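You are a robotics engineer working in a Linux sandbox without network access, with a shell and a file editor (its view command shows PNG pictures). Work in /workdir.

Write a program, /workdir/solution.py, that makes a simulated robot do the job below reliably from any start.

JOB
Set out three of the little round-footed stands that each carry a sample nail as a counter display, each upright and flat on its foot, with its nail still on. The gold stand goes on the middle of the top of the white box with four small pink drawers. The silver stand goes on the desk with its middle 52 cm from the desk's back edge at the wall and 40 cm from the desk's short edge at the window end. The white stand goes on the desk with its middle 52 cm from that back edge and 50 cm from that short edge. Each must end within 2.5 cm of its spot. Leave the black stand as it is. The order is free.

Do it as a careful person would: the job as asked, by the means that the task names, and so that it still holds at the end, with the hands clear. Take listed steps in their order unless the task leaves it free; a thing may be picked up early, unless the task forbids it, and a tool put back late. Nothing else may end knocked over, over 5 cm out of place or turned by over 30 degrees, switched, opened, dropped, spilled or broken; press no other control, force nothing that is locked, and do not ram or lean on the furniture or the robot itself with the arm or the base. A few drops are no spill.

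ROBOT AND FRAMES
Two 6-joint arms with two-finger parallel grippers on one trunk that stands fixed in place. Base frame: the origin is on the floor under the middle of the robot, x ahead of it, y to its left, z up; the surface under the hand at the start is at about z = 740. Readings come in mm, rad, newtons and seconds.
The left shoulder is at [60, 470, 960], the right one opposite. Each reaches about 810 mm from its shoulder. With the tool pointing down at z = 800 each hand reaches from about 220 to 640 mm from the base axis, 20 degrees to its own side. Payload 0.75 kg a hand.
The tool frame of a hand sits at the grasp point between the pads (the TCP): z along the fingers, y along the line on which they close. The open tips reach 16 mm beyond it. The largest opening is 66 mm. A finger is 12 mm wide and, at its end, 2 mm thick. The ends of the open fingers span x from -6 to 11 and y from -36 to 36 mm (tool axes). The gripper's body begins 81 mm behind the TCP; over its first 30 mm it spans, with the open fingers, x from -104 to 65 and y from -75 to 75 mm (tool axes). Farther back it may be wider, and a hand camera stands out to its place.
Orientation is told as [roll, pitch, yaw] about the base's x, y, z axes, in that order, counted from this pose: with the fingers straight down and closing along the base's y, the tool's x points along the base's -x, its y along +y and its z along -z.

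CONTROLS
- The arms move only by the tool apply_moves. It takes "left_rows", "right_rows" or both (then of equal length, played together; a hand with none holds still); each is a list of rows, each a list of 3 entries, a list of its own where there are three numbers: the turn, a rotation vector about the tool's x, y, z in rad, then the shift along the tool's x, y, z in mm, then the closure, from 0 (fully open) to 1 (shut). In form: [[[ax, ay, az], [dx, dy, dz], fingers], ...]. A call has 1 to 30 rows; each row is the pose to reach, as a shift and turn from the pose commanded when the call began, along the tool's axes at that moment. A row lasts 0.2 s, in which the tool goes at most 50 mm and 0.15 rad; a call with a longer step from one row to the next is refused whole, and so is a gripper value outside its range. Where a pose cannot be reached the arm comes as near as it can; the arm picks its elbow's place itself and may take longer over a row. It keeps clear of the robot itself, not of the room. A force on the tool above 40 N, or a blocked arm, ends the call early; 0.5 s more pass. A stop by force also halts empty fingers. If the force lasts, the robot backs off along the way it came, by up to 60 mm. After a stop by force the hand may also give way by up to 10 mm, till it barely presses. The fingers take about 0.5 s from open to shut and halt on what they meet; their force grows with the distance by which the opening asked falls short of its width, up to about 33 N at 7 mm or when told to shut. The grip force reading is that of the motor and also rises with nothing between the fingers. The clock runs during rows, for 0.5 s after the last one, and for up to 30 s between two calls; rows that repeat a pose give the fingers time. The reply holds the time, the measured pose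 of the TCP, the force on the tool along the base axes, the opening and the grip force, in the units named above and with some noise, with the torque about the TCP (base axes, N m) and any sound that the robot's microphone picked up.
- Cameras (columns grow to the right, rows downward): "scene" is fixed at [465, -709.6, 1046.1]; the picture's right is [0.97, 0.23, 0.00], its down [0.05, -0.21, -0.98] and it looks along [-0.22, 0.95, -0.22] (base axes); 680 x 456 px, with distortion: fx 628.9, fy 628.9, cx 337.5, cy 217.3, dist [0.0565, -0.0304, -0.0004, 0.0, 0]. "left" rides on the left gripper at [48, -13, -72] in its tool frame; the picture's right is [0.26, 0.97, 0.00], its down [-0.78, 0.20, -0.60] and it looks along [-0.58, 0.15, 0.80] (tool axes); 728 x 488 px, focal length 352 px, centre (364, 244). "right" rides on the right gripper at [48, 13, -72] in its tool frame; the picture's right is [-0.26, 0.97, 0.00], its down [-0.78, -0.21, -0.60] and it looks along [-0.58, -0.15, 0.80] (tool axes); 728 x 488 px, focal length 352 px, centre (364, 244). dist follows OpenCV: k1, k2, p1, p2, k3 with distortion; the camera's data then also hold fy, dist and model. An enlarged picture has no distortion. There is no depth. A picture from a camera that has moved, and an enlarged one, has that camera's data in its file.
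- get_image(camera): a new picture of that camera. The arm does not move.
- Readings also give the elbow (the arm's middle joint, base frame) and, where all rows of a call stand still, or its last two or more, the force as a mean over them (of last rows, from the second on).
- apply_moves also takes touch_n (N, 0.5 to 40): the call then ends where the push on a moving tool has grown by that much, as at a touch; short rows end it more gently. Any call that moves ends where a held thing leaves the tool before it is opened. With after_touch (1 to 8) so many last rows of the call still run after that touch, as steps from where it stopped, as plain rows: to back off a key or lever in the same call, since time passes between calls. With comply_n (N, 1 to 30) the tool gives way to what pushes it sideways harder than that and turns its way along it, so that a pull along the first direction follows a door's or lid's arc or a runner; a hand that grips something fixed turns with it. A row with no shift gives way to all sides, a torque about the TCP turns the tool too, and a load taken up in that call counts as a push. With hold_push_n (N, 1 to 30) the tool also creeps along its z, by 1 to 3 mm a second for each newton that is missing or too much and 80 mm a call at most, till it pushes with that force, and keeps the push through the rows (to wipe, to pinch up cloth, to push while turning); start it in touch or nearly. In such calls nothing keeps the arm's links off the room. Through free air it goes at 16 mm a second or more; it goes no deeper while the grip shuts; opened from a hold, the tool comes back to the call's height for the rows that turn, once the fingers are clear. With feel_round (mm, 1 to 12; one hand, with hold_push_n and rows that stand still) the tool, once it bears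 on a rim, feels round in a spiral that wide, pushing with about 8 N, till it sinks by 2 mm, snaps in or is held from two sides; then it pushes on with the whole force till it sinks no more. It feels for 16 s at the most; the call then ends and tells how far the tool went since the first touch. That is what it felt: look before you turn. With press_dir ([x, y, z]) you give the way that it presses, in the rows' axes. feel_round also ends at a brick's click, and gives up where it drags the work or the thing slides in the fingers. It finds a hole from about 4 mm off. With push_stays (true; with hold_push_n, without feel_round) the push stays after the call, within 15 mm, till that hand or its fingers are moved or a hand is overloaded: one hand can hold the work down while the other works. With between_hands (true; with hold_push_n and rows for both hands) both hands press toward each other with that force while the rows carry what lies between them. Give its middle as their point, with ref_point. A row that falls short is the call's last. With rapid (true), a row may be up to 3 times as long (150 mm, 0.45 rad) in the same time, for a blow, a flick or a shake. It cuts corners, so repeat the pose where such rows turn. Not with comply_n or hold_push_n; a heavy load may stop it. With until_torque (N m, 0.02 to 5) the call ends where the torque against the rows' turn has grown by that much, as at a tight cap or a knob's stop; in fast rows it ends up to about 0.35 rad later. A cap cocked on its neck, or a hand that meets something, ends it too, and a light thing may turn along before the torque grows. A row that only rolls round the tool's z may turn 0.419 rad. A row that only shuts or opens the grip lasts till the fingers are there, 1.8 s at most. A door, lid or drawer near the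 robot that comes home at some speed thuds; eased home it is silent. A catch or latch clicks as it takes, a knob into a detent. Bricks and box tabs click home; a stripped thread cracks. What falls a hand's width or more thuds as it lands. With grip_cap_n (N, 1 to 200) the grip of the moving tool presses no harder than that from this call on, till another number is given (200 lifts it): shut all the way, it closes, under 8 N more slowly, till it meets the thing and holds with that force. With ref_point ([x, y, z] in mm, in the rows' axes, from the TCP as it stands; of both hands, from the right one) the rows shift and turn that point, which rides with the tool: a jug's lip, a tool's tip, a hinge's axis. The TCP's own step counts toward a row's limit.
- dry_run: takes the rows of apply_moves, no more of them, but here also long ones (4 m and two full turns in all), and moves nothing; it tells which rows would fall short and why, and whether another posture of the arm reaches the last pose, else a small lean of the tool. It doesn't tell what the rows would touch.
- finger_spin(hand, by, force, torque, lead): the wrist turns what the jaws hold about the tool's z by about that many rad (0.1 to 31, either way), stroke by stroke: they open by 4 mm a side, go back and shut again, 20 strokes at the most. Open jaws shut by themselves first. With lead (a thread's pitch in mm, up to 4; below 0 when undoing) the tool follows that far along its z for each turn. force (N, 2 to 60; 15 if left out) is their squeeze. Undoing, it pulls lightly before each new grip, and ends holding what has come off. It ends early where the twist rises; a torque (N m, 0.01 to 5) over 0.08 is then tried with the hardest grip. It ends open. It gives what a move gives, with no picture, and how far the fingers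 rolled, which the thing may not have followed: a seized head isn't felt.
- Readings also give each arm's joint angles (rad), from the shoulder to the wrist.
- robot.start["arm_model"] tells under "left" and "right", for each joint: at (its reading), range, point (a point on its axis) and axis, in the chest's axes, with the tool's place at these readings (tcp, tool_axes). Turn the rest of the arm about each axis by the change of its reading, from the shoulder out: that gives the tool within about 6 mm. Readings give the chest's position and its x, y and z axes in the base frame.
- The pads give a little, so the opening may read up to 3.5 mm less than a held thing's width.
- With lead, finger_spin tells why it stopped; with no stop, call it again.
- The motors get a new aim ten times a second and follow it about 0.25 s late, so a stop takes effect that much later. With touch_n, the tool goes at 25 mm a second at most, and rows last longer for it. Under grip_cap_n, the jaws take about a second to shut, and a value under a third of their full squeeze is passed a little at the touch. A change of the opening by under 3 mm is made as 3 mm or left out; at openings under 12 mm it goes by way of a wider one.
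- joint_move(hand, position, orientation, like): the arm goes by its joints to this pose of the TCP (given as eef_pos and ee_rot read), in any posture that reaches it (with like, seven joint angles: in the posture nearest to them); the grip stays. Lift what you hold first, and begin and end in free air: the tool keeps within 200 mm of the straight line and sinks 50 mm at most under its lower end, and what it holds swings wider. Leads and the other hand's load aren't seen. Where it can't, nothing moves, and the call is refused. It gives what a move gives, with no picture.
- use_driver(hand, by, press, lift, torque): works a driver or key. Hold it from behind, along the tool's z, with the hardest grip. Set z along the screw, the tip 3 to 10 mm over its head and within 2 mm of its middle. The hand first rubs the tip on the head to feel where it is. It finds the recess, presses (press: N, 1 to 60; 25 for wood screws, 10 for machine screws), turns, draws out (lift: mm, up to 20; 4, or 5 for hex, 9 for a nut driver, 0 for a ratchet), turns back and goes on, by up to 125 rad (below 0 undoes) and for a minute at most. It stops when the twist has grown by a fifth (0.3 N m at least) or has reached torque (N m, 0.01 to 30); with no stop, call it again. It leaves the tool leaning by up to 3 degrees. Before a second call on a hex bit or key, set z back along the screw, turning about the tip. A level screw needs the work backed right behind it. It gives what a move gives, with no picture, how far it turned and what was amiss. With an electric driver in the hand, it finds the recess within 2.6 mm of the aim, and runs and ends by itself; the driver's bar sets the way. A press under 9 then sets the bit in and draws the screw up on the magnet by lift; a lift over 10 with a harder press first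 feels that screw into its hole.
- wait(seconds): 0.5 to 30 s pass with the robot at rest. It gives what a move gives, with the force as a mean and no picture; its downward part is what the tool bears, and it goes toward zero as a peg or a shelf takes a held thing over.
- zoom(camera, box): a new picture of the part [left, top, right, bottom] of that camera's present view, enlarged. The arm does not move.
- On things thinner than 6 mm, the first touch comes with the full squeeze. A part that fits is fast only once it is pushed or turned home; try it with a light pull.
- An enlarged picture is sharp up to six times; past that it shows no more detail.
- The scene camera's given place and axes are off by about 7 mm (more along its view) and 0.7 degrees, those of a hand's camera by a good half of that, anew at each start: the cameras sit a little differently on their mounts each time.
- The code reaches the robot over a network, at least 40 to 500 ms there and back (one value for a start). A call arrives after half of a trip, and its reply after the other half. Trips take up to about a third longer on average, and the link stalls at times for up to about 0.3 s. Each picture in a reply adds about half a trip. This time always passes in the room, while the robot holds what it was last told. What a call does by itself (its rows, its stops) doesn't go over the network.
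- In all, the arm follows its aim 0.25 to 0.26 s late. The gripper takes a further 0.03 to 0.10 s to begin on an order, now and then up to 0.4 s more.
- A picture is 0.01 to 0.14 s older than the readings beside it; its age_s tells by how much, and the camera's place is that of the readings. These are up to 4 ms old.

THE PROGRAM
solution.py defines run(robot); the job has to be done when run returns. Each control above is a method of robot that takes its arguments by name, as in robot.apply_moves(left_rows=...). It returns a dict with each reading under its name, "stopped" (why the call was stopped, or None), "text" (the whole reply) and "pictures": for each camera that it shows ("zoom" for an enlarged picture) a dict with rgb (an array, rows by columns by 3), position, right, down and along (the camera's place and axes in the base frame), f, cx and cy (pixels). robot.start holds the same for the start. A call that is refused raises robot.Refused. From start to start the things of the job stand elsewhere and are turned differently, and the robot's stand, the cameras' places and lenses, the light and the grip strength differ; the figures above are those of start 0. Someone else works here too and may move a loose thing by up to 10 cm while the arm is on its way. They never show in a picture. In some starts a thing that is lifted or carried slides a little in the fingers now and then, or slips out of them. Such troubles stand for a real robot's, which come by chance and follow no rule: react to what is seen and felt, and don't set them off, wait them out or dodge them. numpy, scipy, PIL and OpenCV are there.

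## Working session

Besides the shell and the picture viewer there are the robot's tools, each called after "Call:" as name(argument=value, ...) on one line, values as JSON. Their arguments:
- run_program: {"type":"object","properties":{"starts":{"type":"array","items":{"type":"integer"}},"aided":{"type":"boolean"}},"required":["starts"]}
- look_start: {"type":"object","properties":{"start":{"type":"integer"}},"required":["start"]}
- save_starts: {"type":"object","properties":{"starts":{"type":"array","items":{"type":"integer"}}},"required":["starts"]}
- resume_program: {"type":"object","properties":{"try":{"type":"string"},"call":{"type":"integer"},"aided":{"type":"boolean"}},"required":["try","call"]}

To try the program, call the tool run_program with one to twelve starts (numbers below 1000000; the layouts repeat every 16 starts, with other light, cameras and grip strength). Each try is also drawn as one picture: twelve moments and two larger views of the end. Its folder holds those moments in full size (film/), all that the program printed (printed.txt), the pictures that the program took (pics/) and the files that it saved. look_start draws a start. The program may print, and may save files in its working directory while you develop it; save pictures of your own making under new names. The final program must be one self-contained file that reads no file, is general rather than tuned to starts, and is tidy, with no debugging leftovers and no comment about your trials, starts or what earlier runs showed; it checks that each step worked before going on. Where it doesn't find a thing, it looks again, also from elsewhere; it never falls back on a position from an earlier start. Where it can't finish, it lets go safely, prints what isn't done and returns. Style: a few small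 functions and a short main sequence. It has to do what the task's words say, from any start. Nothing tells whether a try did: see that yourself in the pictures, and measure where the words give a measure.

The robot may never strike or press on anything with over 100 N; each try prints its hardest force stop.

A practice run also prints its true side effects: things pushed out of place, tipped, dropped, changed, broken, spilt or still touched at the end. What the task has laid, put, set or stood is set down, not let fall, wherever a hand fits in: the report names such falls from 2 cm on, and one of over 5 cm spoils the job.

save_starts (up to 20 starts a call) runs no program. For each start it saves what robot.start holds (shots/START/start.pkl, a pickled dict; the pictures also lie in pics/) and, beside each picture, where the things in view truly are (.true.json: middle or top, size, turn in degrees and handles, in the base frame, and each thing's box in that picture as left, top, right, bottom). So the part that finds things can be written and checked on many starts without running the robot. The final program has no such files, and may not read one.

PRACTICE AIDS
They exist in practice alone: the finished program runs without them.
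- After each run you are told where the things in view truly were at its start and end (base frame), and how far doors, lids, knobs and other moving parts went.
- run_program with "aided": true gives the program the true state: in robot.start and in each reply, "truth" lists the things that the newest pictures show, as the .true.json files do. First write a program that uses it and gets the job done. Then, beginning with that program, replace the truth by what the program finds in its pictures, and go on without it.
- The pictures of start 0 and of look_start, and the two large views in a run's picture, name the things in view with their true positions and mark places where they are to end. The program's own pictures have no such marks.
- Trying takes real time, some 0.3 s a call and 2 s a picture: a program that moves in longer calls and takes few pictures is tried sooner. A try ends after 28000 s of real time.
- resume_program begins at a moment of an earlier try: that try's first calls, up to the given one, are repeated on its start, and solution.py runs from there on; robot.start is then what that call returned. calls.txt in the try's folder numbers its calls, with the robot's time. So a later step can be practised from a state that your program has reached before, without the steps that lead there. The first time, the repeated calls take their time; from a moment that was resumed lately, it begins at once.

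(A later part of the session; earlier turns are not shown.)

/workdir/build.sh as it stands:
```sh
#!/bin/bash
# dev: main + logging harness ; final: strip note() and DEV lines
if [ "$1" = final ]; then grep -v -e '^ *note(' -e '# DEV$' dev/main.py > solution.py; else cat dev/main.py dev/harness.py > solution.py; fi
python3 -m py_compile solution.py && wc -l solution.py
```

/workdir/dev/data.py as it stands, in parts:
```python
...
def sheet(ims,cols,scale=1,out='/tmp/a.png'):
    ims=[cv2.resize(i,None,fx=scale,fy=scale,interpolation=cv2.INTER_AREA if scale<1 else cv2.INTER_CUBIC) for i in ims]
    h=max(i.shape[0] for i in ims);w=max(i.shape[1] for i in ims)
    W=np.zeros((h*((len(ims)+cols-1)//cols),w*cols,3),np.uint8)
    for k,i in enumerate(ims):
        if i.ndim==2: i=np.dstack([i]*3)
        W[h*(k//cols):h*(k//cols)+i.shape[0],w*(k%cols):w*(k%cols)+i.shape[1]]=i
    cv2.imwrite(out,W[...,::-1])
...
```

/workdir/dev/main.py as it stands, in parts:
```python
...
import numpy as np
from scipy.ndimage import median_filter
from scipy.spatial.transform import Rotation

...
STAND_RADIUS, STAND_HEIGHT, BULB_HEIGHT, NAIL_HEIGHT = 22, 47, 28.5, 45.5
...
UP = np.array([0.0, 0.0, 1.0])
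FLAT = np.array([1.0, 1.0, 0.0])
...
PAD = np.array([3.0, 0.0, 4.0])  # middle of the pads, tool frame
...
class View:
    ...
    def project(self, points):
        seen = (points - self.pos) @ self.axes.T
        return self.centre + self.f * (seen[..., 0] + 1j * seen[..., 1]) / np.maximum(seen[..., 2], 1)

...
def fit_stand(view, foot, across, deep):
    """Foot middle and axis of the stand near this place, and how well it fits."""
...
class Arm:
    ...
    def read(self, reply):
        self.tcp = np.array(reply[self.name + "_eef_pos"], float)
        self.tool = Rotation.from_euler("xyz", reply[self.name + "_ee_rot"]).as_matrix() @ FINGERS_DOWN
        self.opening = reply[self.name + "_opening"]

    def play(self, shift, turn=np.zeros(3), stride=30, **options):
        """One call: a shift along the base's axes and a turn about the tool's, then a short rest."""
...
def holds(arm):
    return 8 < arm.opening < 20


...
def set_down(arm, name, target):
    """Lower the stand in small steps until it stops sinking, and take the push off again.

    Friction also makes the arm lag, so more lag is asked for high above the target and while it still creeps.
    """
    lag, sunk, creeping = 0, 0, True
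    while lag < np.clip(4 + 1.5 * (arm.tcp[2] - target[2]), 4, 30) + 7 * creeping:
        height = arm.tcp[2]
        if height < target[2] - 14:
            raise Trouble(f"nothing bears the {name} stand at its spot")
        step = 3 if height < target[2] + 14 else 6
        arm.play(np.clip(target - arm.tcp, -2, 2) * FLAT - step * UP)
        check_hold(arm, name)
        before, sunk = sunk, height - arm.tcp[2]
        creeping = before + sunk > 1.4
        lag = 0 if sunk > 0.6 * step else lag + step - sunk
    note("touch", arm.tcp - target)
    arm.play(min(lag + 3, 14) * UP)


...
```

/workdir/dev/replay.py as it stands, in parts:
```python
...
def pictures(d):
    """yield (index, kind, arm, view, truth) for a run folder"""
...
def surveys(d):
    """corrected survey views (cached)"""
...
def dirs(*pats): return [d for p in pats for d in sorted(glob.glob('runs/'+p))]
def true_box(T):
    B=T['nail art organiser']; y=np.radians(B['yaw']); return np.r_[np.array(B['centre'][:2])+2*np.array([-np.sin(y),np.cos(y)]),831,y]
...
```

```bash
cd /workdir; n=$(grep -n '^touch' runs/012_start202/log.txt | head -1 | cut -d: -f1); sed -n "$((n-14)),$((n+6))p" runs/012_start202/log.txt | cut -c7-135; grep -e '^corner' -e '^SCENE' -e '^zoomed' runs/012_start204/log.txt | head -24 | cut -c1-130; python3 - <<'EOF'
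import sys; sys.path.insert(0,'dev')
from replay import *
ims=[cv2.cvtColor(cv2.imread(sorted(glob.glob(d+'/film/*'))[-1]),cv2.COLOR_BGR2RGB) for d in dirs('012*')]
print(ims[0].shape, cv2.imread('runs/012_start202/film.png').shape)
EOF
```

```text
mv 39 r 53.1 [-34.9  34.6  31.7] -> [429.2 -22.9 807.0] [6.6, -39.7, 17.9] F [ -8.5 -10.5   4.5] 12.1 15.2 
mv 40 r 54.3 [12.1 -5.0 12.2] -> [430.0 -25.8 792.6] [6.6, -38.8, 17.8] F [-4.8 -7.5  3.7] 12.1 14.7 
mv 41 r 56.1 [-39.7  16.6  38.0] -> [472.6  11.4 786.5] [5.7, -38.5, 37.4] F [-11.9 -13.6   3.9] 12.1 14.4 
mv 42 r 58.0 [-48.3  -3.5  34.4] -> [520.2  46.2 788.5] [6.0, -38.3, 56.5] F [-19.8 -17.0   3.3] 12.1 15.0 
mv 43 r 59.0 [3.2 0.5 5.2] -> [520.6  47.0 784.9] [6.1, -38.3, 56.5] F [-8.8 -7.8  5.2] 12.1 14.3 
mv 44 r 60.0 [3.9 0.4 4.7] -> [521.8  48.4 784.3] [6.1, -38.9, 56.3] F [-11.8 -11.3   7.9] 12.1 14.5 
mv 45 r 61.0 [5.3 0.7 3.5] -> [523.0  49.2 782.4] [6.0, -39.8, 56.2] F [11.1  9.3  6.1] 11.5 12.6 
mv 46 r 62.6 [5.9 0.3 3.0] -> [522.6  47.8 776.6] [6.0, -40.4, 55.6] F [17.1 15.5  4.8] 10.8 13.7 
mv 47 r 63.6 [3.09 1.25 1.45] -> [522.6  47.6 776.5] [5.8, -40.6, 55.7] F [8.6 5.1 5.6] 10.8 13.4 
mv 48 r 64.7 [2.96 1.36 1.56] -> [522.3  47.4 776.4] [5.7, -40.7, 55.7] F [19.0 16.3  6.5] 10.8 13.7 
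mv 49 r 65.7 [2.84 1.47 1.67] -> [522.1  47.1 776.4] [5.6, -40.9, 55.7] F [18.9 14.5  7.2] 10.8 13.1 
mv 50 r 66.7 [2.66 1.62 1.83] -> [522.1  46.9 776.3] [5.4, -41.3, 55.6] F [19.0 13.8  7.3] 10.8 13.1 
mv 51 r 67.7 [2.55 1.73 1.93] -> [521.9  46.7 776.2] [5.3, -41.5, 55.6] F [19.3 14.1  9.5] 10.8 13.1 
mv 52 r 68.8 [2.43 1.84 2.03] -> [521.9  46.9 775.9] [5.2, -41.6, 55.6] F [13.4  6.8 11.1] 10.8 14.5 
[ 2.2 -0.5  8.4]
mv 53 r 69.8 [ -9.3   0.9 -10.4] -> [518.2  46.3 775.9] [5.3, -40.9, 55.7] F [16.2 11.6  3.5] 10.8 13.5 
c 54 get_image
mv 55 r 71.2 [0.00 0.00 0.00] -> [507.9  47.2 766.6] [5.9, -39.6, 56.2] F [-2.20 -2.80  3.40] 47.7 0.10 
mv 56 r 72.2 [0.00 0.00 0.00] -> [507.8  47.1 766.3] [5.8, -39.5, 56.4] F [-2.0 -1.8  5.1] 47.7 0.60 
mv 57 r 74.6 [-38.1   4.7 -46.1] -> [501.5  40.7 792.6] [6.5, -36.3, 56.0] F [ 2.0  1.4 -8.8] 47.7 0.00 
mv 58 r 76.5 [-27.1   0.9 -22.0] -> [506.5  47.2 826.3] [6.1, -39.4, 56.4] F [ 4.2  5.2 -5.8] 47.7 0.10 
corner [185.3 996.6 408.4] [0.30 0.42 0.31] [ 2.10  1.99 -1.00]
corner [184.5 992.3 409.1] [0.33 0.43 0.31] [ 2.01  1.80 -1.16]
corner [185.0 993.8 408.0] [0.33 0.43 0.30] [ 2.09  1.86 -1.10]
zoomed None [487.7 315.7 740.0] [-0.04  0.03  1.00] 0.21 [0.08 0.05 0.12 0.18] nail 92.6 0.28
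zoomed silver [ 480.0 -194.8  740.0] [ 0.04 -0.06  1.00] 0.19 [ 0.18 -0.22  0.83  0.22] nail 10.7 0.12
zoomed white [ 508.9 -350.6  740.0] [-0.01  0.03  1.00] 0.12 [ 0.37 -0.18  0.04  0.37] nail 97.7 0.21
zoomed white [402.3 289.8 740.0] [-0.04 -0.02  1.00] 0.16 [ 0.06 -0.04  0.11  0.07] nail -98.2 0.31
zoomed white [ 555.7 -228.0  740.0] [ 0.05 -0.03  1.00] 0.12 [ 0.04 -0.06  0.07  0.06] nail 103.6 0.28
zoomed white [ 365.0 -205.1  740.0] [ 0.01 -0.01  1.00] 0.55 [ 0.11 -0.10  0.19  0.19] nail 8.2 0.79
zoomed black [ 364.9 -313.4  740.0] [ 0.01 -0.02  1.00] 0.47 [-1.66 -0.13  1.68 -1.39] nail 11.2 0.40
zoomed white [401.0 382.9 740.0] [-0.03 -0.03  1.00] 0.16 [ 0.08 -0.03  0.11  0.09] nail -175.2 0.26
zoomed silver [ 519.8 -187.1  740.0] [-0.00 -0.06  1.00] 0.15 [ 0.17 -0.21  0.66  0.19] nail 12.5 0.11
zoomed silver [ 481.9 -193.6  740.0] [-0.02 -0.09  1.00] 0.18 [ 0.18 -0.21  0.80  0.23] nail 67.4 0.05
zoomed white [402.8 287.3 740.0] [-0.02  0.00  1.00] 0.15 [ 0.08 -0.04  0.13  0.09] nail 87.3 0.35
zoomed gold [345.0   1.7 740.0] [ 0.04 -0.03  1.00] 0.54 [-0.71  0.89  0.47 -0.62] nail 2.28 0.67
zoomed silver [346.7 -99.5 740.0] [-0.04  0.07  1.00] 0.46 [-0.66  0.01  1.93 -0.26] nail 5.6 0.77
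SCENE [994.2 408.4 740.0] [452.4 156.1 831.0   2.1] white [ 365. -205.  740.] black [ 365. -313.  740.] gold [345.   2. 740.] silv
corner [183.2 989.0 409.2] [0.28 0.43 0.31] [ 2.00  1.71 -1.20]
zoomed None [484.9 317.9 740.0] [0.01 0.04 1.00] 0.21 [0.05 0.03 0.10 0.16] nail 94.6 0.29
zoomed white [ 500.5 -189.0  740.0] [ 0.04 -0.07  1.00] 0.18 [ 0.16 -0.17  0.12  0.21] nail -85.5 0.24
zoomed white [ 554.6 -223.2  740.0] [0.05 0.02 1.00] 0.12 [ 0.04 -0.06  0.05  0.05] nail 99.5 0.27
zoomed black [ 368.1 -312.3  740.0] [ 0.01 -0.02  1.00] 0.46 [-1.70 -0.12  1.64 -1.44] nail 6.1 0.43
zoomed white [ 366.9 -203.8  740.0] [ 0.01 -0.01  1.00] 0.56 [ 0.12 -0.08  0.19  0.21] nail 8.8 0.78
zoomed white [ 390.5 -251.0  740.0] [0.03 0.01 1.00] 0.13 [ 0.06 -0.02  0.29  0.32] nail 92.7 0.27
(400, 640, 3) (1000, 1280, 3)
```

View /workdir/runs/012_start202/film.png

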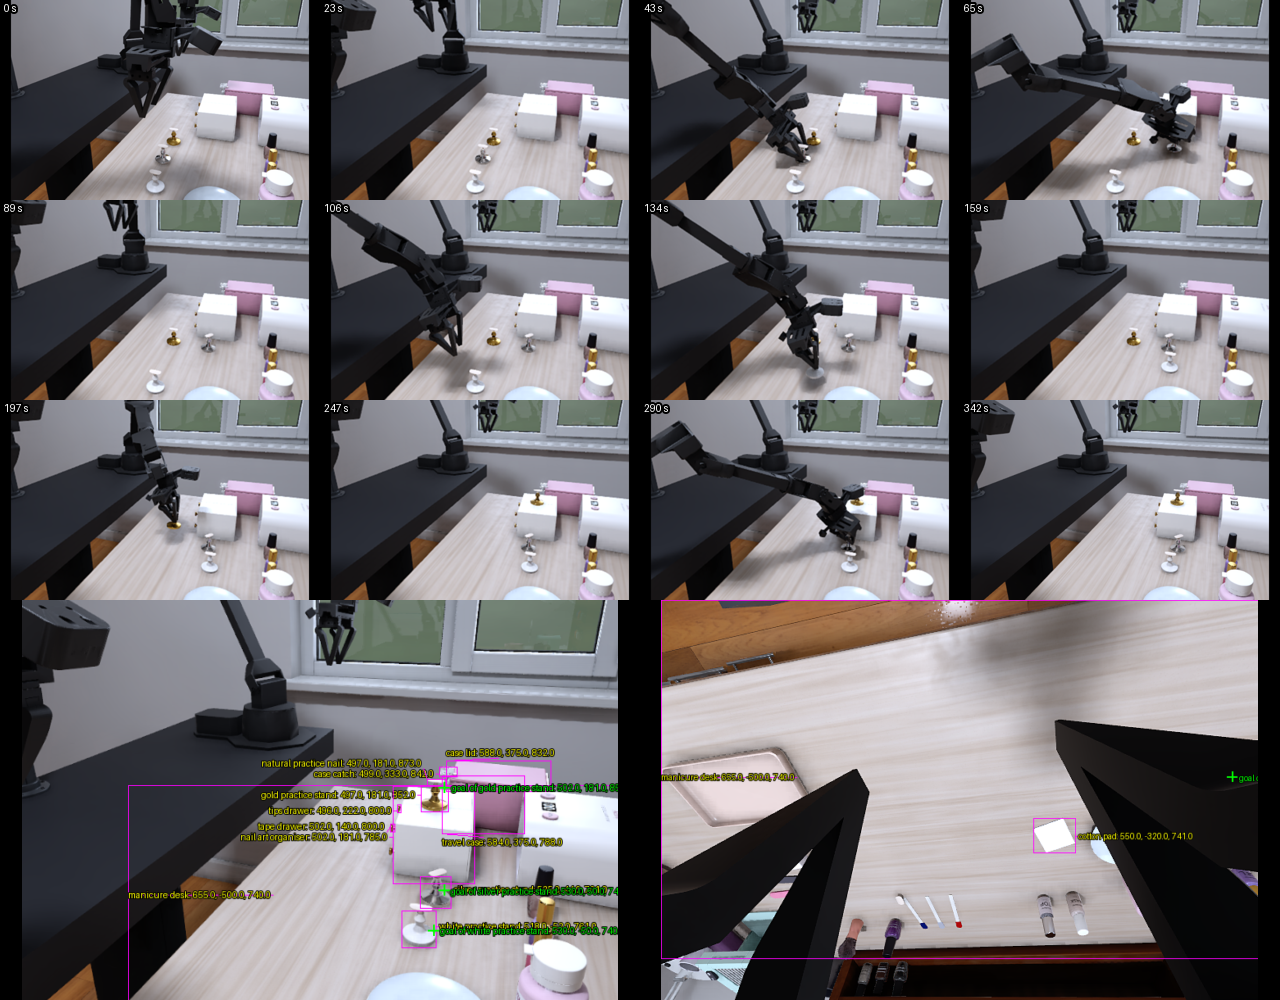

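```bash
cd /workdir; n=$(grep -n '^hold' runs/012_start202/log.txt | head -1 | cut -d: -f1); sed -n "$((n-7)),$((n+6))p" runs/012_start202/log.txt | cut -c1-135; python3 - <<'EOF'
import sys; sys.path.insert(0,'dev')
from replay import *
from main import *
ims=[]
for i,n,a,v,T in pictures('runs/012_start202'):
    if a.name=='right' and 30<i<60:
        f,u,fit=fit_stand(v,a.tcp+a.tool@PAD-BULB_HEIGHT*UP,12,10); print(i,a.tcp,f,np.degrees(u[:2]),fit)
        ims.append(np.uint8(v.rgb)[:300,220:660].copy())
    if i>60: break
sheet(ims[-4:],4)
EOF
```

```text
servo 12.0 [381.7 -59.8 734.1] [ 0.6 -5.4] 0.32 silver [-0.18 -0.08  3.37 -0.01] miss [-4.6 -0.1 12.1]
      mv 31 r 42.8 [-4.6 -0.1 12.1] -> [379.9 -64.6 767.8] [6.1, -38.7, -0.7] F [-6.8 -9.3  6.8] 48.0 0.10 
      mv 32 r 43.8 [-1.35  1.56  1.66] -> [382.8 -61.9 767.9] [6.3, -38.7, -0.8] F [ -6.6 -10.5   5.6] 48.0 0.10 
    pic 33 get_image
servo 0.00 [381.5 -60.7 734.4] [ 1.52 -3.87] 0.33 silver [-0.6 -0.1  4.7 -0.0] miss [ 0.59 -1.13 -0.51]
      mv 34 r 47.0 [0.00 0.00 0.00] -> [384.1 -62.3 767.5] [6.1, -38.7, -0.6] F [-3.7 -4.2  3.5] 11.5 13.6 
      mv 35 r 48.1 [0.00 0.00 0.00] -> [384.1 -62.2 767.5] [6.1, -38.7, -0.5] F [-3.3 -4.5  4.2] 11.5 13.9 
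hold [-11.3  -5.1  -6.0] 762.0 [531.1  52.6 740.0]
      mv 36 r 49.3 [-13.7   1.8 -17.1] -> [381.5 -65.0 770.7] [4.7, -37.7, 0.5] F [  6.7  10.8 -10.4] 11.5 13.4 
      mv 37 r 51.1 [-13.6   3.9 -13.0] -> [383.9 -63.6 789.5] [5.8, -38.7, -0.8] F [  6.1   9.2 -10.0] 12.4 11.4 
    pic 38 get_image
      mv 39 r 53.1 [-34.9  34.6  31.7] -> [429.2 -22.9 807.0] [6.6, -39.7, 17.9] F [ -8.5 -10.5   4.5] 12.1 15.2 
      mv 40 r 54.3 [12.1 -5.0 12.2] -> [430.0 -25.8 792.6] [6.6, -38.8, 17.8] F [-4.8 -7.5  3.7] 12.1 14.7 
      mv 41 r 56.1 [-39.7  16.6  38.0] -> [472.6  11.4 786.5] [5.7, -38.5, 37.4] F [-11.9 -13.6   3.9] 12.1 14.4 
33 [382.8 -61.9 767.9] [381.49 -60.71 734.42] [ 1.5  -3.85] 0.33544121548804945
38 [383.9 -63.6 789.5] [381.39 -61.16 752.23] [-6.2  -3.59] 0.36849476999909303
54 [518.2  46.3 775.9] [513.7   42.99 747.78] [ 0.49 -5.58] 0.33887470228476924
59 [506.5  47.2 826.3] [507.19  27.33 794.41] [2.3  0.85] 0.1404774251162941
```

View /tmp/a.png

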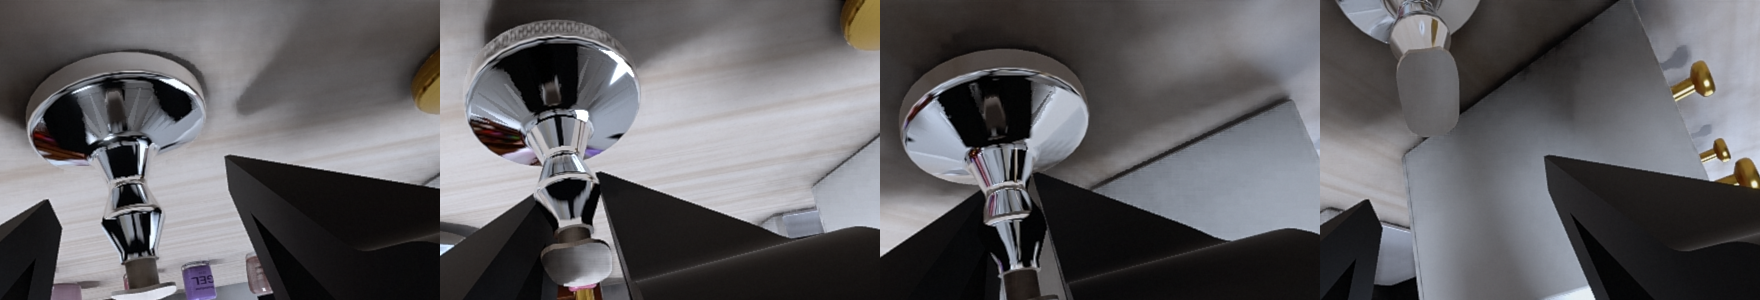

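```bash
cd /workdir; python3 - <<'EOF'
p='dev/main.py'; s=open(p).read()
def rep(a,b):
    global s
    assert s.count(a)==1,(s.count(a),a); s=s.replace(a,b)
rep("        arm.play(np.clip(target - arm.tcp, -2, 2) * FLAT - step * UP)\n","        steer = np.clip(target - arm.tcp, -2, 2) * FLAT if lag == 0 else 0\n        arm.play(steer - step * UP)\n")
rep("min(lag + 3, 14)","min(lag + 3, 20)")
rep("return 8 < arm.opening < 20","return 4 < arm.opening < 20")
rep("from scipy.ndimage import median_filter\n","")
open(p,'w').write(s)
EOF
./build.sh; grep -h -B3 'TROUBLE.*fingers' runs/009*/log.txt | grep mv | awk '{print $(NF-1),$NF}' | tr '\n' ';'
```

```text
863 solution.py
48.3 0.00;48.3 0.00;48.0 0.00;48.0 0.10;47.5 0.00;47.5 0.00;
```

Call:
run_program(starts=[218,234,250,266,214,222], aided=true)

```text
start 218: the program ran to its end; ended at 269 s after 161 calls; force stops 0; side effects: none; picture: runs/013_start218/film.png
truly, at the start (base frame, mm): gold practice stand middle [390.0, 40.0, 761.0], turned -90.0 degrees; nail art organiser middle [502.0, 181.0, 785.0], turned -86.0 degrees; silver practice stand middle [390.0, -60.0, 761.0], turned -90.0 degrees; white practice stand middle [410.0, -170.0, 761.0], turned -90.0 degrees; natural practice nail middle [390.0, 40.0, 782.0], turned -90.0 degrees; tape drawer middle [502.0, 140.0, 800.0], slid to 0.0 (shut 0.0, open 75.0); natural practice nail middle [390.0, -60.0, 782.0], turned -90.0 degrees; tips drawer middle [496.0, 222.0, 800.0], slid to 0.0 (shut 0.0, open 75.0); rough-edged practice nail middle [410.0, -170.0, 782.0], turned -90.0 degrees; spare drawer middle [502.0, 140.0, 757.0], slid to 0.0 (shut 0.0, open 75.0); case catch middle [499.0, 333.0, 842.0], turned to 0.0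 degrees (shut 0.0, open 90.0); used practice nail middle [410.0, -280.0, 782.0], turned -90.0 degrees; tools drawer middle [496.0, 222.0, 757.0], slid to 0.0 (shut 0.0, open 75.0); black practice stand middle [410.0, -280.0, 761.0], turned -90.0 degrees; sixty second key middle [670.0, 157.0, 848.0], slid to -0.0 (shut 0.0, open 2.0); thirty second key middle [670.0, 243.0, 848.0], slid to -0.0 (shut 0.0, open 2.0)
truly, at the end (base frame, mm): gold practice stand middle [502.0, 182.0, 852.0], turned -91.0 degrees; nail art organiser middle [502.0, 181.0, 785.0], turned -86.0 degrees; silver practice stand middle [518.0, 52.0, 761.0], turned -36.0 degrees; manicure desk top [655.0, -500.0, 740.0], turned -90.0 degrees; white practice stand middle [524.0, -47.0, 761.0], turned -87.0 degrees; case catch middle [499.0, 333.0, 842.0], turned to 0.0 degrees (shut 0.0, open 90.0); used practice nail middle [410.0, -280.0, 782.0], turned -90.0 degrees; black practice stand middle [410.0, -280.0, 761.0], turned -90.0 degrees; natural practice nail middle [502.0, 182.0, 873.0], turned -91.0 degrees; tips drawer middle [496.0, 222.0, 800.0], slid to 0.0 (shut 0.0, open 75.0); case lid middle [588.0, 375.0, 832.0], turned to -0.0 degrees (shut 0.0, open 100.0); tools drawer middle [496.0, 222.0, 757.0], slid to 0.0 (shut 0.0, open 75.0); tape drawer middle [502.0, 140.0, 800.0], slid to 0.0 (shut 0.0, open 75.0); travel case middle [583.0, 375.0, 788.0], turned -90.0 degrees; cotton pad middle [550.0, -320.0, 741.0], its own corners [[513.0, -307.0, 741.0], [530.0, -354.0, 741.0], [587.0, -333.0, 741.0], [570.0, -286.0, 741.0]], 100% lying open
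truly, parts that move: tape drawer slides from 0 (shut) to 75 (open) mm: 0 at the start, 0 to 0 on the way, 0 at the end; tips drawer slides from 0 (shut) to 75 (open) mm: 0 at the start, 0 to 0 on the way, 0 at the end; spare drawer slides from 0 (shut) to 75 (open) mm: 0 at the start, 0 to 0 on the way, 0 at the end; case catch turns from 0 (shut) to 90 (open) degrees: 0 at the start, 0 to 0 on the way, 0 at the end; tools drawer slides from 0 (shut) to 75 (open) mm: 0 at the start, 0 to 0 on the way, 0 at the end; sixty second key slides from 0 (shut) to 2 (open) mm: -0 at the start, -0 to -0 on the way, -0 at the end; thirty second key slides from 0 (shut) to 2 (open) mm: -0 at the start, -0 to -0 on the way, -0 at the end; case lid turns from 0 (shut) to 100 (open) degrees: -0 at the start, -0 to -0 on the way, -0 at the end

start 234: the program ran to its end; ended at 436 s after 295 calls; force stops 0; side effects: none; picture: runs/013_start234/film.png
truly, at the start (base frame, mm): gold practice stand middle [390.0, 40.0, 761.0], turned -90.0 degrees; nail art organiser middle [502.0, 181.0, 785.0], turned -86.0 degrees; silver practice stand middle [390.0, -60.0, 761.0], turned -90.0 degrees; white practice stand middle [410.0, -170.0, 761.0], turned -90.0 degrees; natural practice nail middle [390.0, -60.0, 782.0], turned -90.0 degrees; rough-edged practice nail middle [410.0, -170.0, 782.0], turned -90.0 degrees; natural practice nail middle [390.0, 40.0, 782.0], turned -90.0 degrees; tape drawer middle [502.0, 140.0, 800.0], slid to 0.0 (shut 0.0, open 75.0); used practice nail middle [410.0, -280.0, 782.0], turned -90.0 degrees; tips drawer middle [496.0, 222.0, 800.0], slid to 0.0 (shut 0.0, open 75.0); spare drawer middle [502.0, 140.0,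 757.0], slid to 0.0 (shut 0.0, open 75.0); black practice stand middle [410.0, -280.0, 761.0], turned -90.0 degrees; tools drawer middle [496.0, 222.0, 757.0], slid to 0.0 (shut 0.0, open 75.0); case catch middle [499.0, 333.0, 842.0], turned to 0.0 degrees (shut 0.0, open 90.0); pad dish middle [552.0, -200.0, 748.0], turned -90.0 degrees; cotton pad middle [552.0, -200.0, 745.0], its own corners [[518.0, -181.0, 745.0], [527.0, -230.0, 745.0], [586.0, -219.0, 745.0], [577.0, -170.0, 745.0]], 100% lying open
truly, at the end (base frame, mm): gold practice stand middle [502.0, 180.0, 852.0], turned -91.0 degrees; nail art organiser middle [502.0, 181.0, 785.0], turned -86.0 degrees; silver practice stand middle [522.0, 50.0, 761.0], turned -36.0 degrees; manicure desk top [655.0, -500.0, 740.0], turned -90.0 degrees; white practice stand middle [525.0, -50.0, 761.0], turned -93.0 degrees; case catch middle [499.0, 333.0, 842.0], turned to 0.0 degrees (shut 0.0, open 90.0); used practice nail middle [410.0, -280.0, 782.0], turned -90.0 degrees; black practice stand middle [410.0, -280.0, 761.0], turned -90.0 degrees; natural practice nail middle [502.0, 180.0, 873.0], turned -91.0 degrees; tips drawer middle [496.0, 222.0, 800.0], slid to 0.0 (shut 0.0, open 75.0); case lid middle [588.0, 375.0, 832.0], turned to -0.0 degrees (shut 0.0, open 100.0); tools drawer middle [496.0, 222.0, 757.0], slid to 0.0 (shut 0.0, open 75.0); tape drawer middle [502.0, 140.0, 800.0], slid to 0.0 (shut 0.0, open 75.0); travel case middle [583.0, 375.0, 788.0], turned -90.0 degrees; cotton pad middle [550.0, -320.0, 741.0], its own corners [[513.0, -307.0, 741.0], [530.0, -354.0, 741.0], [587.0, -333.0, 741.0], [570.0, -286.0, 741.0]], 100% lying open
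truly, parts that move: tape drawer slides from 0 (shut) to 75 (open) mm: 0 at the start, 0 to 0 on the way, 0 at the end; tips drawer slides from 0 (shut) to 75 (open) mm: 0 at the start, 0 to 0 on the way, 0 at the end; spare drawer slides from 0 (shut) to 75 (open) mm: 0 at the start, 0 to 0 on the way, 0 at the end; tools drawer slides from 0 (shut) to 75 (open) mm: 0 at the start, 0 to 0 on the way, 0 at the end; case catch turns from 0 (shut) to 90 (open) degrees: 0 at the start, 0 to 0 on the way, 0 at the end; sixty second key slides from 0 (shut) to 2 (open) mm: -0 at the start, -0 to -0 on the way, -0 at the end; case lid turns from 0 (shut) to 100 (open) degrees: -0 at the start, -0 to -0 on the way, -0 at the end; dispenser lid turns from 0 (shut) to 125 (open) degrees: 0 at the start, 0 to 0 on the way, 0 at the end
Trouble: the white box was not found.
Not done: the white stand was not seen upright on its spot with its nail on.
Not done: the gold stand was not seen upright on its spot with its nail on.

start 250: the program ran to its end; ended at 203 s after 162 calls; force stops 0; side effects: none; picture: runs/013_start250/film.png
truly, at the start (base frame, mm): gold practice stand middle [390.0, 40.0, 761.0], turned -90.0 degrees; nail art organiser middle [502.0, 181.0, 785.0], turned -86.0 degrees; silver practice stand middle [390.0, -60.0, 761.0], turned -90.0 degrees; white practice stand middle [410.0, -170.0, 761.0], turned -90.0 degrees; natural practice nail middle [390.0, 40.0, 782.0], turned -90.0 degrees; tape drawer middle [502.0, 140.0, 800.0], slid to 0.0 (shut 0.0, open 75.0); natural practice nail middle [390.0, -60.0, 782.0], turned -90.0 degrees; tips drawer middle [496.0, 222.0, 800.0], slid to 0.0 (shut 0.0, open 75.0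); rough-edged practice nail middle [410.0, -170.0, 782.0], turned -90.0 degrees; spare drawer middle [502.0, 140.0, 757.0], slid to 0.0 (shut 0.0, open 75.0); case catch middle [499.0, 333.0, 842.0], turned to 0.0 degrees (shut 0.0, open 90.0); tools drawer middle [496.0, 222.0, 757.0], slid to 0.0 (shut 0.0, open 75.0); used practice nail middle [410.0, -280.0, 782.0], turned -90.0 degrees; black practice stand middle [410.0, -280.0, 761.0], turned -90.0 degrees; sixty second key middle [670.0, 157.0, 848.0], slid to -0.0 (shut 0.0, open 2.0); thirty second key middle [670.0, 243.0, 848.0], slid to -0.0 (shut 0.0, open 2.0)
truly, at the end (base frame, mm): gold practice stand middle [500.0, 183.0, 852.0], turned -89.0 degrees; nail art organiser middle [502.0, 181.0, 785.0], turned -86.0 degrees; silver practice stand middle [517.0, 51.0, 761.0], turned -30.0 degrees; manicure desk top [655.0, -500.0, 740.0], turned -90.0 degrees; white practice stand middle [525.0, -47.0, 761.0], turned -91.0 degrees; case catch middle [499.0, 333.0, 842.0], turned to 0.0 degrees (shut 0.0, open 90.0); used practice nail middle [410.0, -280.0, 782.0], turned -90.0 degrees; black practice stand middle [410.0, -280.0, 761.0], turned -90.0 degrees; natural practice nail middle [500.0, 183.0, 873.0], turned -89.0 degrees; tips drawer middle [496.0, 222.0, 800.0], slid to 0.0 (shut 0.0, open 75.0); case lid middle [588.0, 375.0, 832.0], turned to -0.0 degrees (shut 0.0, open 100.0); tools drawer middle [496.0, 222.0, 757.0], slid to 0.0 (shut 0.0, open 75.0); tape drawer middle [502.0, 140.0, 800.0], slid to 0.0 (shut 0.0, open 75.0); travel case middle [584.0, 375.0, 788.0], turned -90.0 degrees; cotton pad middle [550.0, -320.0, 741.0], its own corners [[513.0, -307.0, 741.0], [530.0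, -354.0, 741.0], [587.0, -333.0, 741.0], [570.0, -286.0, 741.0]], 100% lying open
truly, parts that move: tape drawer slides from 0 (shut) to 75 (open) mm: 0 at the start, 0 to 0 on the way, 0 at the end; tips drawer slides from 0 (shut) to 75 (open) mm: 0 at the start, 0 to 0 on the way, 0 at the end; spare drawer slides from 0 (shut) to 75 (open) mm: 0 at the start, 0 to 0 on the way, 0 at the end; case catch turns from 0 (shut) to 90 (open) degrees: 0 at the start, 0 to 0 on the way, 0 at the end; tools drawer slides from 0 (shut) to 75 (open) mm: 0 at the start, 0 to 0 on the way, 0 at the end; sixty second key slides from 0 (shut) to 2 (open) mm: -0 at the start, -0 to -0 on the way, -0 at the end; thirty second key slides from 0 (shut) to 2 (open) mm: -0 at the start, -0 to -0 on the way, -0 at the end; case lid turns from 0 (shut) to 100 (open) degrees: -0 at the start, -0 to -0 on the way, -0 at the end

start 266: the program ran to its end; ended at 302 s after 237 calls; force stops 0; side effects: none; picture: runs/013_start266/film.png
truly, at the start (base frame, mm): gold practice stand middle [390.0, 40.0, 761.0], turned -90.0 degrees; nail art organiser middle [502.0, 181.0, 785.0], turned -86.0 degrees; silver practice stand middle [390.0, -60.0, 761.0], turned -90.0 degrees; white practice stand middle [410.0, -170.0, 761.0], turned -90.0 degrees; natural practice nail middle [390.0, -60.0, 782.0], turned -90.0 degrees; rough-edged practice nail middle [410.0, -170.0, 782.0], turned -90.0 degrees; natural practice nail middle [390.0, 40.0, 782.0], turned -90.0 degrees; used practice nail middle [410.0, -280.0, 782.0], turned -90.0 degrees; tape drawer middle [502.0, 140.0, 800.0], slid to 0.0 (shut 0.0, open 75.0); tips drawer middle [496.0, 222.0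, 800.0], slid to 0.0 (shut 0.0, open 75.0); case catch middle [499.0, 333.0, 842.0], turned to 0.0 degrees (shut 0.0, open 90.0); black practice stand middle [410.0, -280.0, 761.0], turned -90.0 degrees; spare drawer middle [502.0, 140.0, 757.0], slid to 0.0 (shut 0.0, open 75.0); tools drawer middle [496.0, 222.0, 757.0], slid to 0.0 (shut 0.0, open 75.0); pad dish middle [552.0, -200.0, 748.0], turned -90.0 degrees; cotton pad middle [552.0, -200.0, 745.0], its own corners [[518.0, -181.0, 745.0], [527.0, -230.0, 745.0], [586.0, -219.0, 745.0], [577.0, -170.0, 745.0]], 100% lying open
truly, at the end (base frame, mm): gold practice stand middle [503.0, 181.0, 852.0], turned -90.0 degrees; nail art organiser middle [502.0, 181.0, 785.0], turned -86.0 degrees; silver practice stand middle [528.0, 52.0, 761.0], turned -34.0 degrees; manicure desk top [655.0, -500.0, 740.0], turned -90.0 degrees; white practice stand middle [522.0, -47.0, 761.0], turned -86.0 degrees; case catch middle [499.0, 333.0, 842.0], turned to 0.0 degrees (shut 0.0, open 90.0); used practice nail middle [410.0, -280.0, 782.0], turned -90.0 degrees; black practice stand middle [410.0, -280.0, 761.0], turned -90.0 degrees; natural practice nail middle [503.0, 181.0, 873.0], turned -90.0 degrees; tips drawer middle [496.0, 222.0, 800.0], slid to 0.0 (shut 0.0, open 75.0); case lid middle [588.0, 375.0, 832.0], turned to -0.0 degrees (shut 0.0, open 100.0); tools drawer middle [496.0, 222.0, 757.0], slid to 0.0 (shut 0.0, open 75.0); tape drawer middle [502.0, 140.0, 800.0], slid to 0.0 (shut 0.0, open 75.0); travel case middle [583.0, 375.0, 788.0], turned -90.0 degrees; cotton pad middle [550.0, -320.0, 741.0], its own corners [[513.0, -307.0, 741.0], [530.0, -354.0, 741.0], [587.0, -333.0, 741.0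], [570.0, -286.0, 741.0]], 100% lying open
truly, parts that move: tape drawer slides from 0 (shut) to 75 (open) mm: 0 at the start, 0 to 0 on the way, 0 at the end; tips drawer slides from 0 (shut) to 75 (open) mm: 0 at the start, 0 to 0 on the way, 0 at the end; case catch turns from 0 (shut) to 90 (open) degrees: 0 at the start, 0 to 0 on the way, 0 at the end; spare drawer slides from 0 (shut) to 75 (open) mm: 0 at the start, 0 to 0 on the way, 0 at the end; tools drawer slides from 0 (shut) to 75 (open) mm: 0 at the start, 0 to 0 on the way, 0 at the end; sixty second key slides from 0 (shut) to 2 (open) mm: -0 at the start, -0 to -0 on the way, -0 at the end; case lid turns from 0 (shut) to 100 (open) degrees: -0 at the start, -0 to -0 on the way, -0 at the end; dispenser lid turns from 0 (shut) to 125 (open) degrees: 0 at the start, 0 to 0 on the way, 0 at the end

start 214: the program ran to its end; ended at 245 s after 178 calls; force stops 0; side effects: none; picture: runs/013_start214/film.png
truly, at the start (base frame, mm): gold practice stand middle [390.0, -10.0, 761.0], turned -90.0 degrees; nail art organiser middle [529.0, 140.0, 785.0], turned 82.0 degrees; silver practice stand middle [390.0, -110.0, 761.0], turned -90.0 degrees; manicure desk top [655.0, -550.0, 740.0], turned -90.0 degrees; white practice stand middle [410.0, -220.0, 761.0], turned -90.0 degrees; rough-edged practice nail middle [410.0, -220.0, 782.0], turned -90.0 degrees; used practice nail middle [410.0, -330.0, 782.0], turned -90.0 degrees; black practice stand middle [410.0, -330.0, 761.0], turned -90.0 degrees; natural practice nail middle [390.0, -110.0, 782.0], turned -90.0 degrees; natural practice nail middle [390.0, -10.0, 782.0], turned -90.0 degrees; pad dish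 middle [552.0, -250.0, 748.0], turned -90.0 degrees; cotton pad middle [552.0, -250.0, 745.0], its own corners [[518.0, -231.0, 745.0], [527.0, -280.0, 745.0], [586.0, -270.0, 745.0], [577.0, -220.0, 745.0]], 100% lying open; tips drawer middle [527.0, 99.0, 800.0], slid to 0.0 (shut 0.0, open 75.0); dispenser lid middle [664.0, -220.0, 838.0], turned to 0.0 degrees (shut 0.0, open 125.0); case catch middle [499.0, 283.0, 842.0], turned to 0.0 degrees (shut 0.0, open 90.0); cotton pad middle [550.0, -370.0, 741.0], its own corners [[513.0, -357.0, 741.0], [530.0, -404.0, 741.0], [587.0, -383.0, 741.0], [570.0, -336.0, 741.0]], 100% lying open
truly, at the end (base frame, mm): gold practice stand middle [528.0, 141.0, 852.0], turned -93.0 degrees; nail art organiser middle [529.0, 140.0, 785.0], turned 82.0 degrees; silver practice stand middle [528.0, 2.0, 761.0], turned -66.0 degrees; manicure desk top [655.0, -550.0, 740.0], turned -90.0 degrees; white practice stand middle [528.0, -98.0, 761.0], turned -87.0 degrees; used practice nail middle [410.0, -330.0, 782.0], turned -90.0 degrees; case catch middle [499.0, 283.0, 842.0], turned to 0.0 degrees (shut 0.0, open 90.0); black practice stand middle [410.0, -330.0, 761.0], turned -90.0 degrees; case lid middle [588.0, 325.0, 832.0], turned to -0.0 degrees (shut 0.0, open 100.0); natural practice nail middle [528.0, 141.0, 873.0], turned -93.0 degrees; cotton pad middle [550.0, -370.0, 741.0], its own corners [[513.0, -357.0, 741.0], [530.0, -404.0, 741.0], [587.0, -383.0, 741.0], [570.0, -336.0, 741.0]], 100% lying open; tape drawer middle [538.0, 180.0, 800.0], slid to 0.0 (shut 0.0, open 75.0); travel case middle [584.0, 325.0, 788.0], turned -90.0 degrees
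truly, parts that move: tips drawer slides from 0 (shut) to 75 (open) mm: 0 at the start, 0 to 0 on the way, 0 at the end; dispenser lid turns from 0 (shut) to 125 (open) degrees: 0 at the start, 0 to 0 on the way, 0 at the end; case catch turns from 0 (shut) to 90 (open) degrees: 0 at the start, 0 to 0 on the way, 0 at the end; tape drawer slides from 0 (shut) to 75 (open) mm: 0 at the start, 0 to 0 on the way, 0 at the end; spare drawer slides from 0 (shut) to 75 (open) mm: 0 at the start, 0 to 0 on the way, 0 at the end; sixty second key slides from 0 (shut) to 2 (open) mm: -0 at the start, -0 to -0 on the way, -0 at the end; case lid turns from 0 (shut) to 100 (open) degrees: -0 at the start, -0 to -0 on the way, -0 at the end; thirty second key slides from 0 (shut) to 2 (open) mm: -0 at the start, -0 to -0 on the way, -0 at the end

start 222: the program ran to its end; ended at 225 s after 192 calls; force stops 0; side effects: none; picture: runs/013_start222/film.png
truly, at the start (base frame, mm): gold practice stand middle [390.0, -10.0, 761.0], turned -90.0 degrees; nail art organiser middle [496.0, 151.0, 785.0], turned 105.0 degrees; silver practice stand middle [390.0, -110.0, 761.0], turned -90.0 degrees; white practice stand middle [410.0, -220.0, 761.0], turned -90.0 degrees; rough-edged practice nail middle [410.0, -220.0, 782.0], turned -90.0 degrees; natural practice nail middle [390.0, -10.0, 782.0], turned -90.0 degrees; used practice nail middle [410.0, -330.0, 782.0], turned -90.0 degrees; tips drawer middle [510.0, 112.0, 800.0], slid to 0.0 (shut 0.0, open 75.0); case catch middle [499.0, 283.0, 842.0], turned to 0.0 degrees (shut 0.0, open 90.0); natural practice nail middle [390.0, -110.0, 782.0], turned -90.0 degrees; black practice stand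 middle [410.0, -330.0, 761.0], turned -90.0 degrees; tools drawer middle [510.0, 112.0, 757.0], slid to 0.0 (shut 0.0, open 75.0); pad dish middle [552.0, -250.0, 748.0], turned -90.0 degrees; cotton pad middle [552.0, -250.0, 745.0], its own corners [[518.0, -231.0, 745.0], [527.0, -280.0, 745.0], [586.0, -270.0, 745.0], [577.0, -220.0, 745.0]], 100% lying open; dispenser lid middle [664.0, -220.0, 838.0], turned to 0.0 degrees (shut 0.0, open 125.0); dispenser pump head middle [665.0, -220.0, 786.0], turned -90.0 degrees
truly, at the end (base frame, mm): gold practice stand middle [492.0, 152.0, 852.0], turned -94.0 degrees; nail art organiser middle [496.0, 151.0, 785.0], turned 105.0 degrees; silver practice stand middle [529.0, 3.0, 761.0], turned -65.0 degrees; manicure desk top [655.0, -550.0, 740.0], turned -90.0 degrees; white practice stand middle [531.0, -96.0, 761.0], turned -87.0 degrees; used practice nail middle [410.0, -330.0, 782.0], turned -90.0 degrees; case catch middle [499.0, 283.0, 842.0], turned to 0.0 degrees (shut 0.0, open 90.0); black practice stand middle [410.0, -330.0, 761.0], turned -90.0 degrees; natural practice nail middle [492.0, 152.0, 873.0], turned -94.0 degrees; case lid middle [588.0, 325.0, 832.0], turned to -0.0 degrees (shut 0.0, open 100.0); cotton pad middle [550.0, -370.0, 741.0], its own corners [[513.0, -357.0, 741.0], [530.0, -404.0, 741.0], [587.0, -383.0, 741.0], [570.0, -336.0, 741.0]], 100% lying open; travel case middle [584.0, 325.0, 788.0], turned -90.0 degrees
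truly, parts that move: tips drawer slides from 0 (shut) to 75 (open) mm: 0 at the start, 0 to 0 on the way, 0 at the end; case catch turns from 0 (shut) to 90 (open) degrees: 0 at the start, 0 to 0 on the way, 0 at the end; tools drawer slides from 0 (shut) to 75 (open) mm: 0 at the start, 0 to 0 on the way, 0 at the end; dispenser lid turns from 0 (shut) to 125 (open) degrees: 0 at the start, 0 to 0 on the way, 0 at the end; sixty second key slides from 0 (shut) to 2 (open) mm: -0 at the start, -0 to -0 on the way, -0 at the end; case lid turns from 0 (shut) to 100 (open) degrees: -0 at the start, -0 to -0 on the way, -0 at the end; thirty second key slides from 0 (shut) to 2 (open) mm: -0 at the start, -0 to -0 on the way, -0 at the end
```

```bash
cd /workdir; grep -e '^box' -e '^SCENE' -e '^corner' -e '^plan' runs/013_start234/log.txt | sed 's/ 740\.0*//g; s/ 831.0//' | cut -c1-62 | awk '/^box/{printf "%s | ",substr($0,5);next}{print}' | tail -22; python3 - <<'EOF'
import sys; sys.path.insert(0,'dev')
from replay import *
from main import *
ims=[]
V=[(i,v,T) for i,v,T in surveys('runs/013_start234') if T['gold practice stand']['centre'][2]>800]
for i,v,T in [V[1],V[4],V[7]]:
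    b=true_box(T); im=np.uint8(v.rgb).copy(); p=v.project(b[:3]); x,y=int(p.real),max(int(p.imag),100)
    ims.append(cv2.resize(im[y-100:y+100,x-120:x+120],None,fx=2,fy=2))
sheet(ims,3)
EOF
```

```text
corner [ 237.2 1053.2  448.2] [0.58 0.48 0.22] [ 2.33 -1.53 -1
corner [ 237.9 1055.0  449.0] [0.58 0.48 0.23] [ 2.35 -1.42 -1
corner [ 237.8 1052.5  449.1] [0.59 0.48 0.23] [ 2.36 -1.45 -1
[508.9 180.9   1.6] 0.37 | [599.3 379.4   0.1] 0.18 | [503.9 181.8   1.7] 0.16 | [305.3 118.0   3.2] 0.16 | [304.7 329.3   3.1] 0.20 | SCENE [1053.3  448.8 ] [508.9 180.9   1.6] gold [399.  39.] wh
plan silver 49.0 right [  0.0 -40.0   5.3] [ -0.0 -40.0  60.0]
corner [ 238.4 1057.1  449.7] [0.57 0.48 0.23] [ 2.42 -1.37 -1
[509.9 180.7   1.6] 0.33 | [603.4 380.0   0.1] 0.17 | [509.9 181.3   1.6] 0.16 | [303.4 329.5  -0.0] 0.19 | [306.0 329.8  -0.0] 0.20 | corner [ 236.6 1051.3  449.5] [0.58 0.42 0.20] [ 2.21 -1.55 -1
[508.0 182.2   1.7] 0.33 | SCENE [1052.7  449.1 ] [508.0 182.2   1.7] gold [400.  39.] bl
plan white 3.73 right [  0.0 -32.0   2.4] [  0.0 -32.0   0.0]
corner [ 238.0 1056.2  449.3] [0.57 0.48 0.22] [ 2.38 -1.42 -1
[509.8 180.5   1.6] 0.34 | [601.4 379.9   0.1] 0.19 | [510.3 181.4   1.6] 0.19 | [302.3 329.2  -0.0] 0.19 | [304.9 329.3   0.0] 0.20 | corner [ 236.8 1051.5  449.6] [0.59 0.42 0.19] [ 2.23 -1.53 -1
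[508.3 182.1   1.6] 0.29 | [507.0 182.5   1.7] 0.21 | [506.7 183.4   1.7] 0.20 | [509.0 175.0   1.6] 0.16 | [307.5 308.3  -0.0] 0.22 | corner [ 238.3 1056.4  450.9] [0.59 0.48 0.26] [ 2.55 -1.10 -1
[507.1 182.4   1.7] 0.19 | [607.2 378.8   0.1] 0.26 | [366.0 347.8   0.0] 0.19 | [307.8 130.8  -0.0] 0.13 | [495.1 181.4   1.7] 0.20 | corner [ 238.5 1059.7  448.7] [0.61 0.49 0.18] [ 2.35 -1.27 -1
[513.1 178.0   1.6] 0.17 | [612.1 377.0   3.2] 0.19 | [603.8 383.3   0.1] 0.19 | [506.7 180.5   1.6] 0.18 | [367.0 319.5  -0.0] 0.18 | SCENE [1054.1  448.6 ] [509.8 180.5   1.6] gold [400.  39.] bl
plan gold 7.7 left [  0.0 -20.0   0.5] [  0.0 -20.0   0.0]
corner [ 237.7 1054.2  450.4] [0.54 0.47 0.18] [ 2.32 -1.46 -1
[509.2 181.2   1.6] 0.28 | [603.0 381.0   0.1] 0.18 | [505.6 182.0   1.7] 0.18 | [302.9 329.6  -0.0] 0.19 | [305.0 330.5   3.1] 0.20 | corner [ 236.5 1049.9  450.4] [0.58 0.39 0.19] [ 2.14 -1.58 -1
[508.2 183.1   1.6] 0.26 | [507.2 182.8   1.7] 0.20 | [506.9 182.9   1.7] 0.18 | [302.6 308.4   3.1] 0.14 | [307.7 309.4   3.1] 0.22 | corner [ 238.1 1056.6  450.3] [0.56 0.48 0.23] [ 2.56 -1.12 -1
[496.0 181.9   1.7] 0.15 | [604.7 378.5   0.1] 0.23 | [366.4 347.5   0.0] 0.18 | [308.3 185.4  -0.0] 0.14 | [502.7 182.2   1.7] 0.19 | corner [ 237.1 1053.3  449.0] [0.60 0.48 0.19] [ 2.32 -1.47 -1
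[508.9 181.2   1.7] 0.17 | [605.8 375.6  -0.0] 0.20 | [604.1 382.4   0.1] 0.22 | [503.9 180.6   1.7] 0.18 | [364.9 319.9  -0.0] 0.18 | 
```

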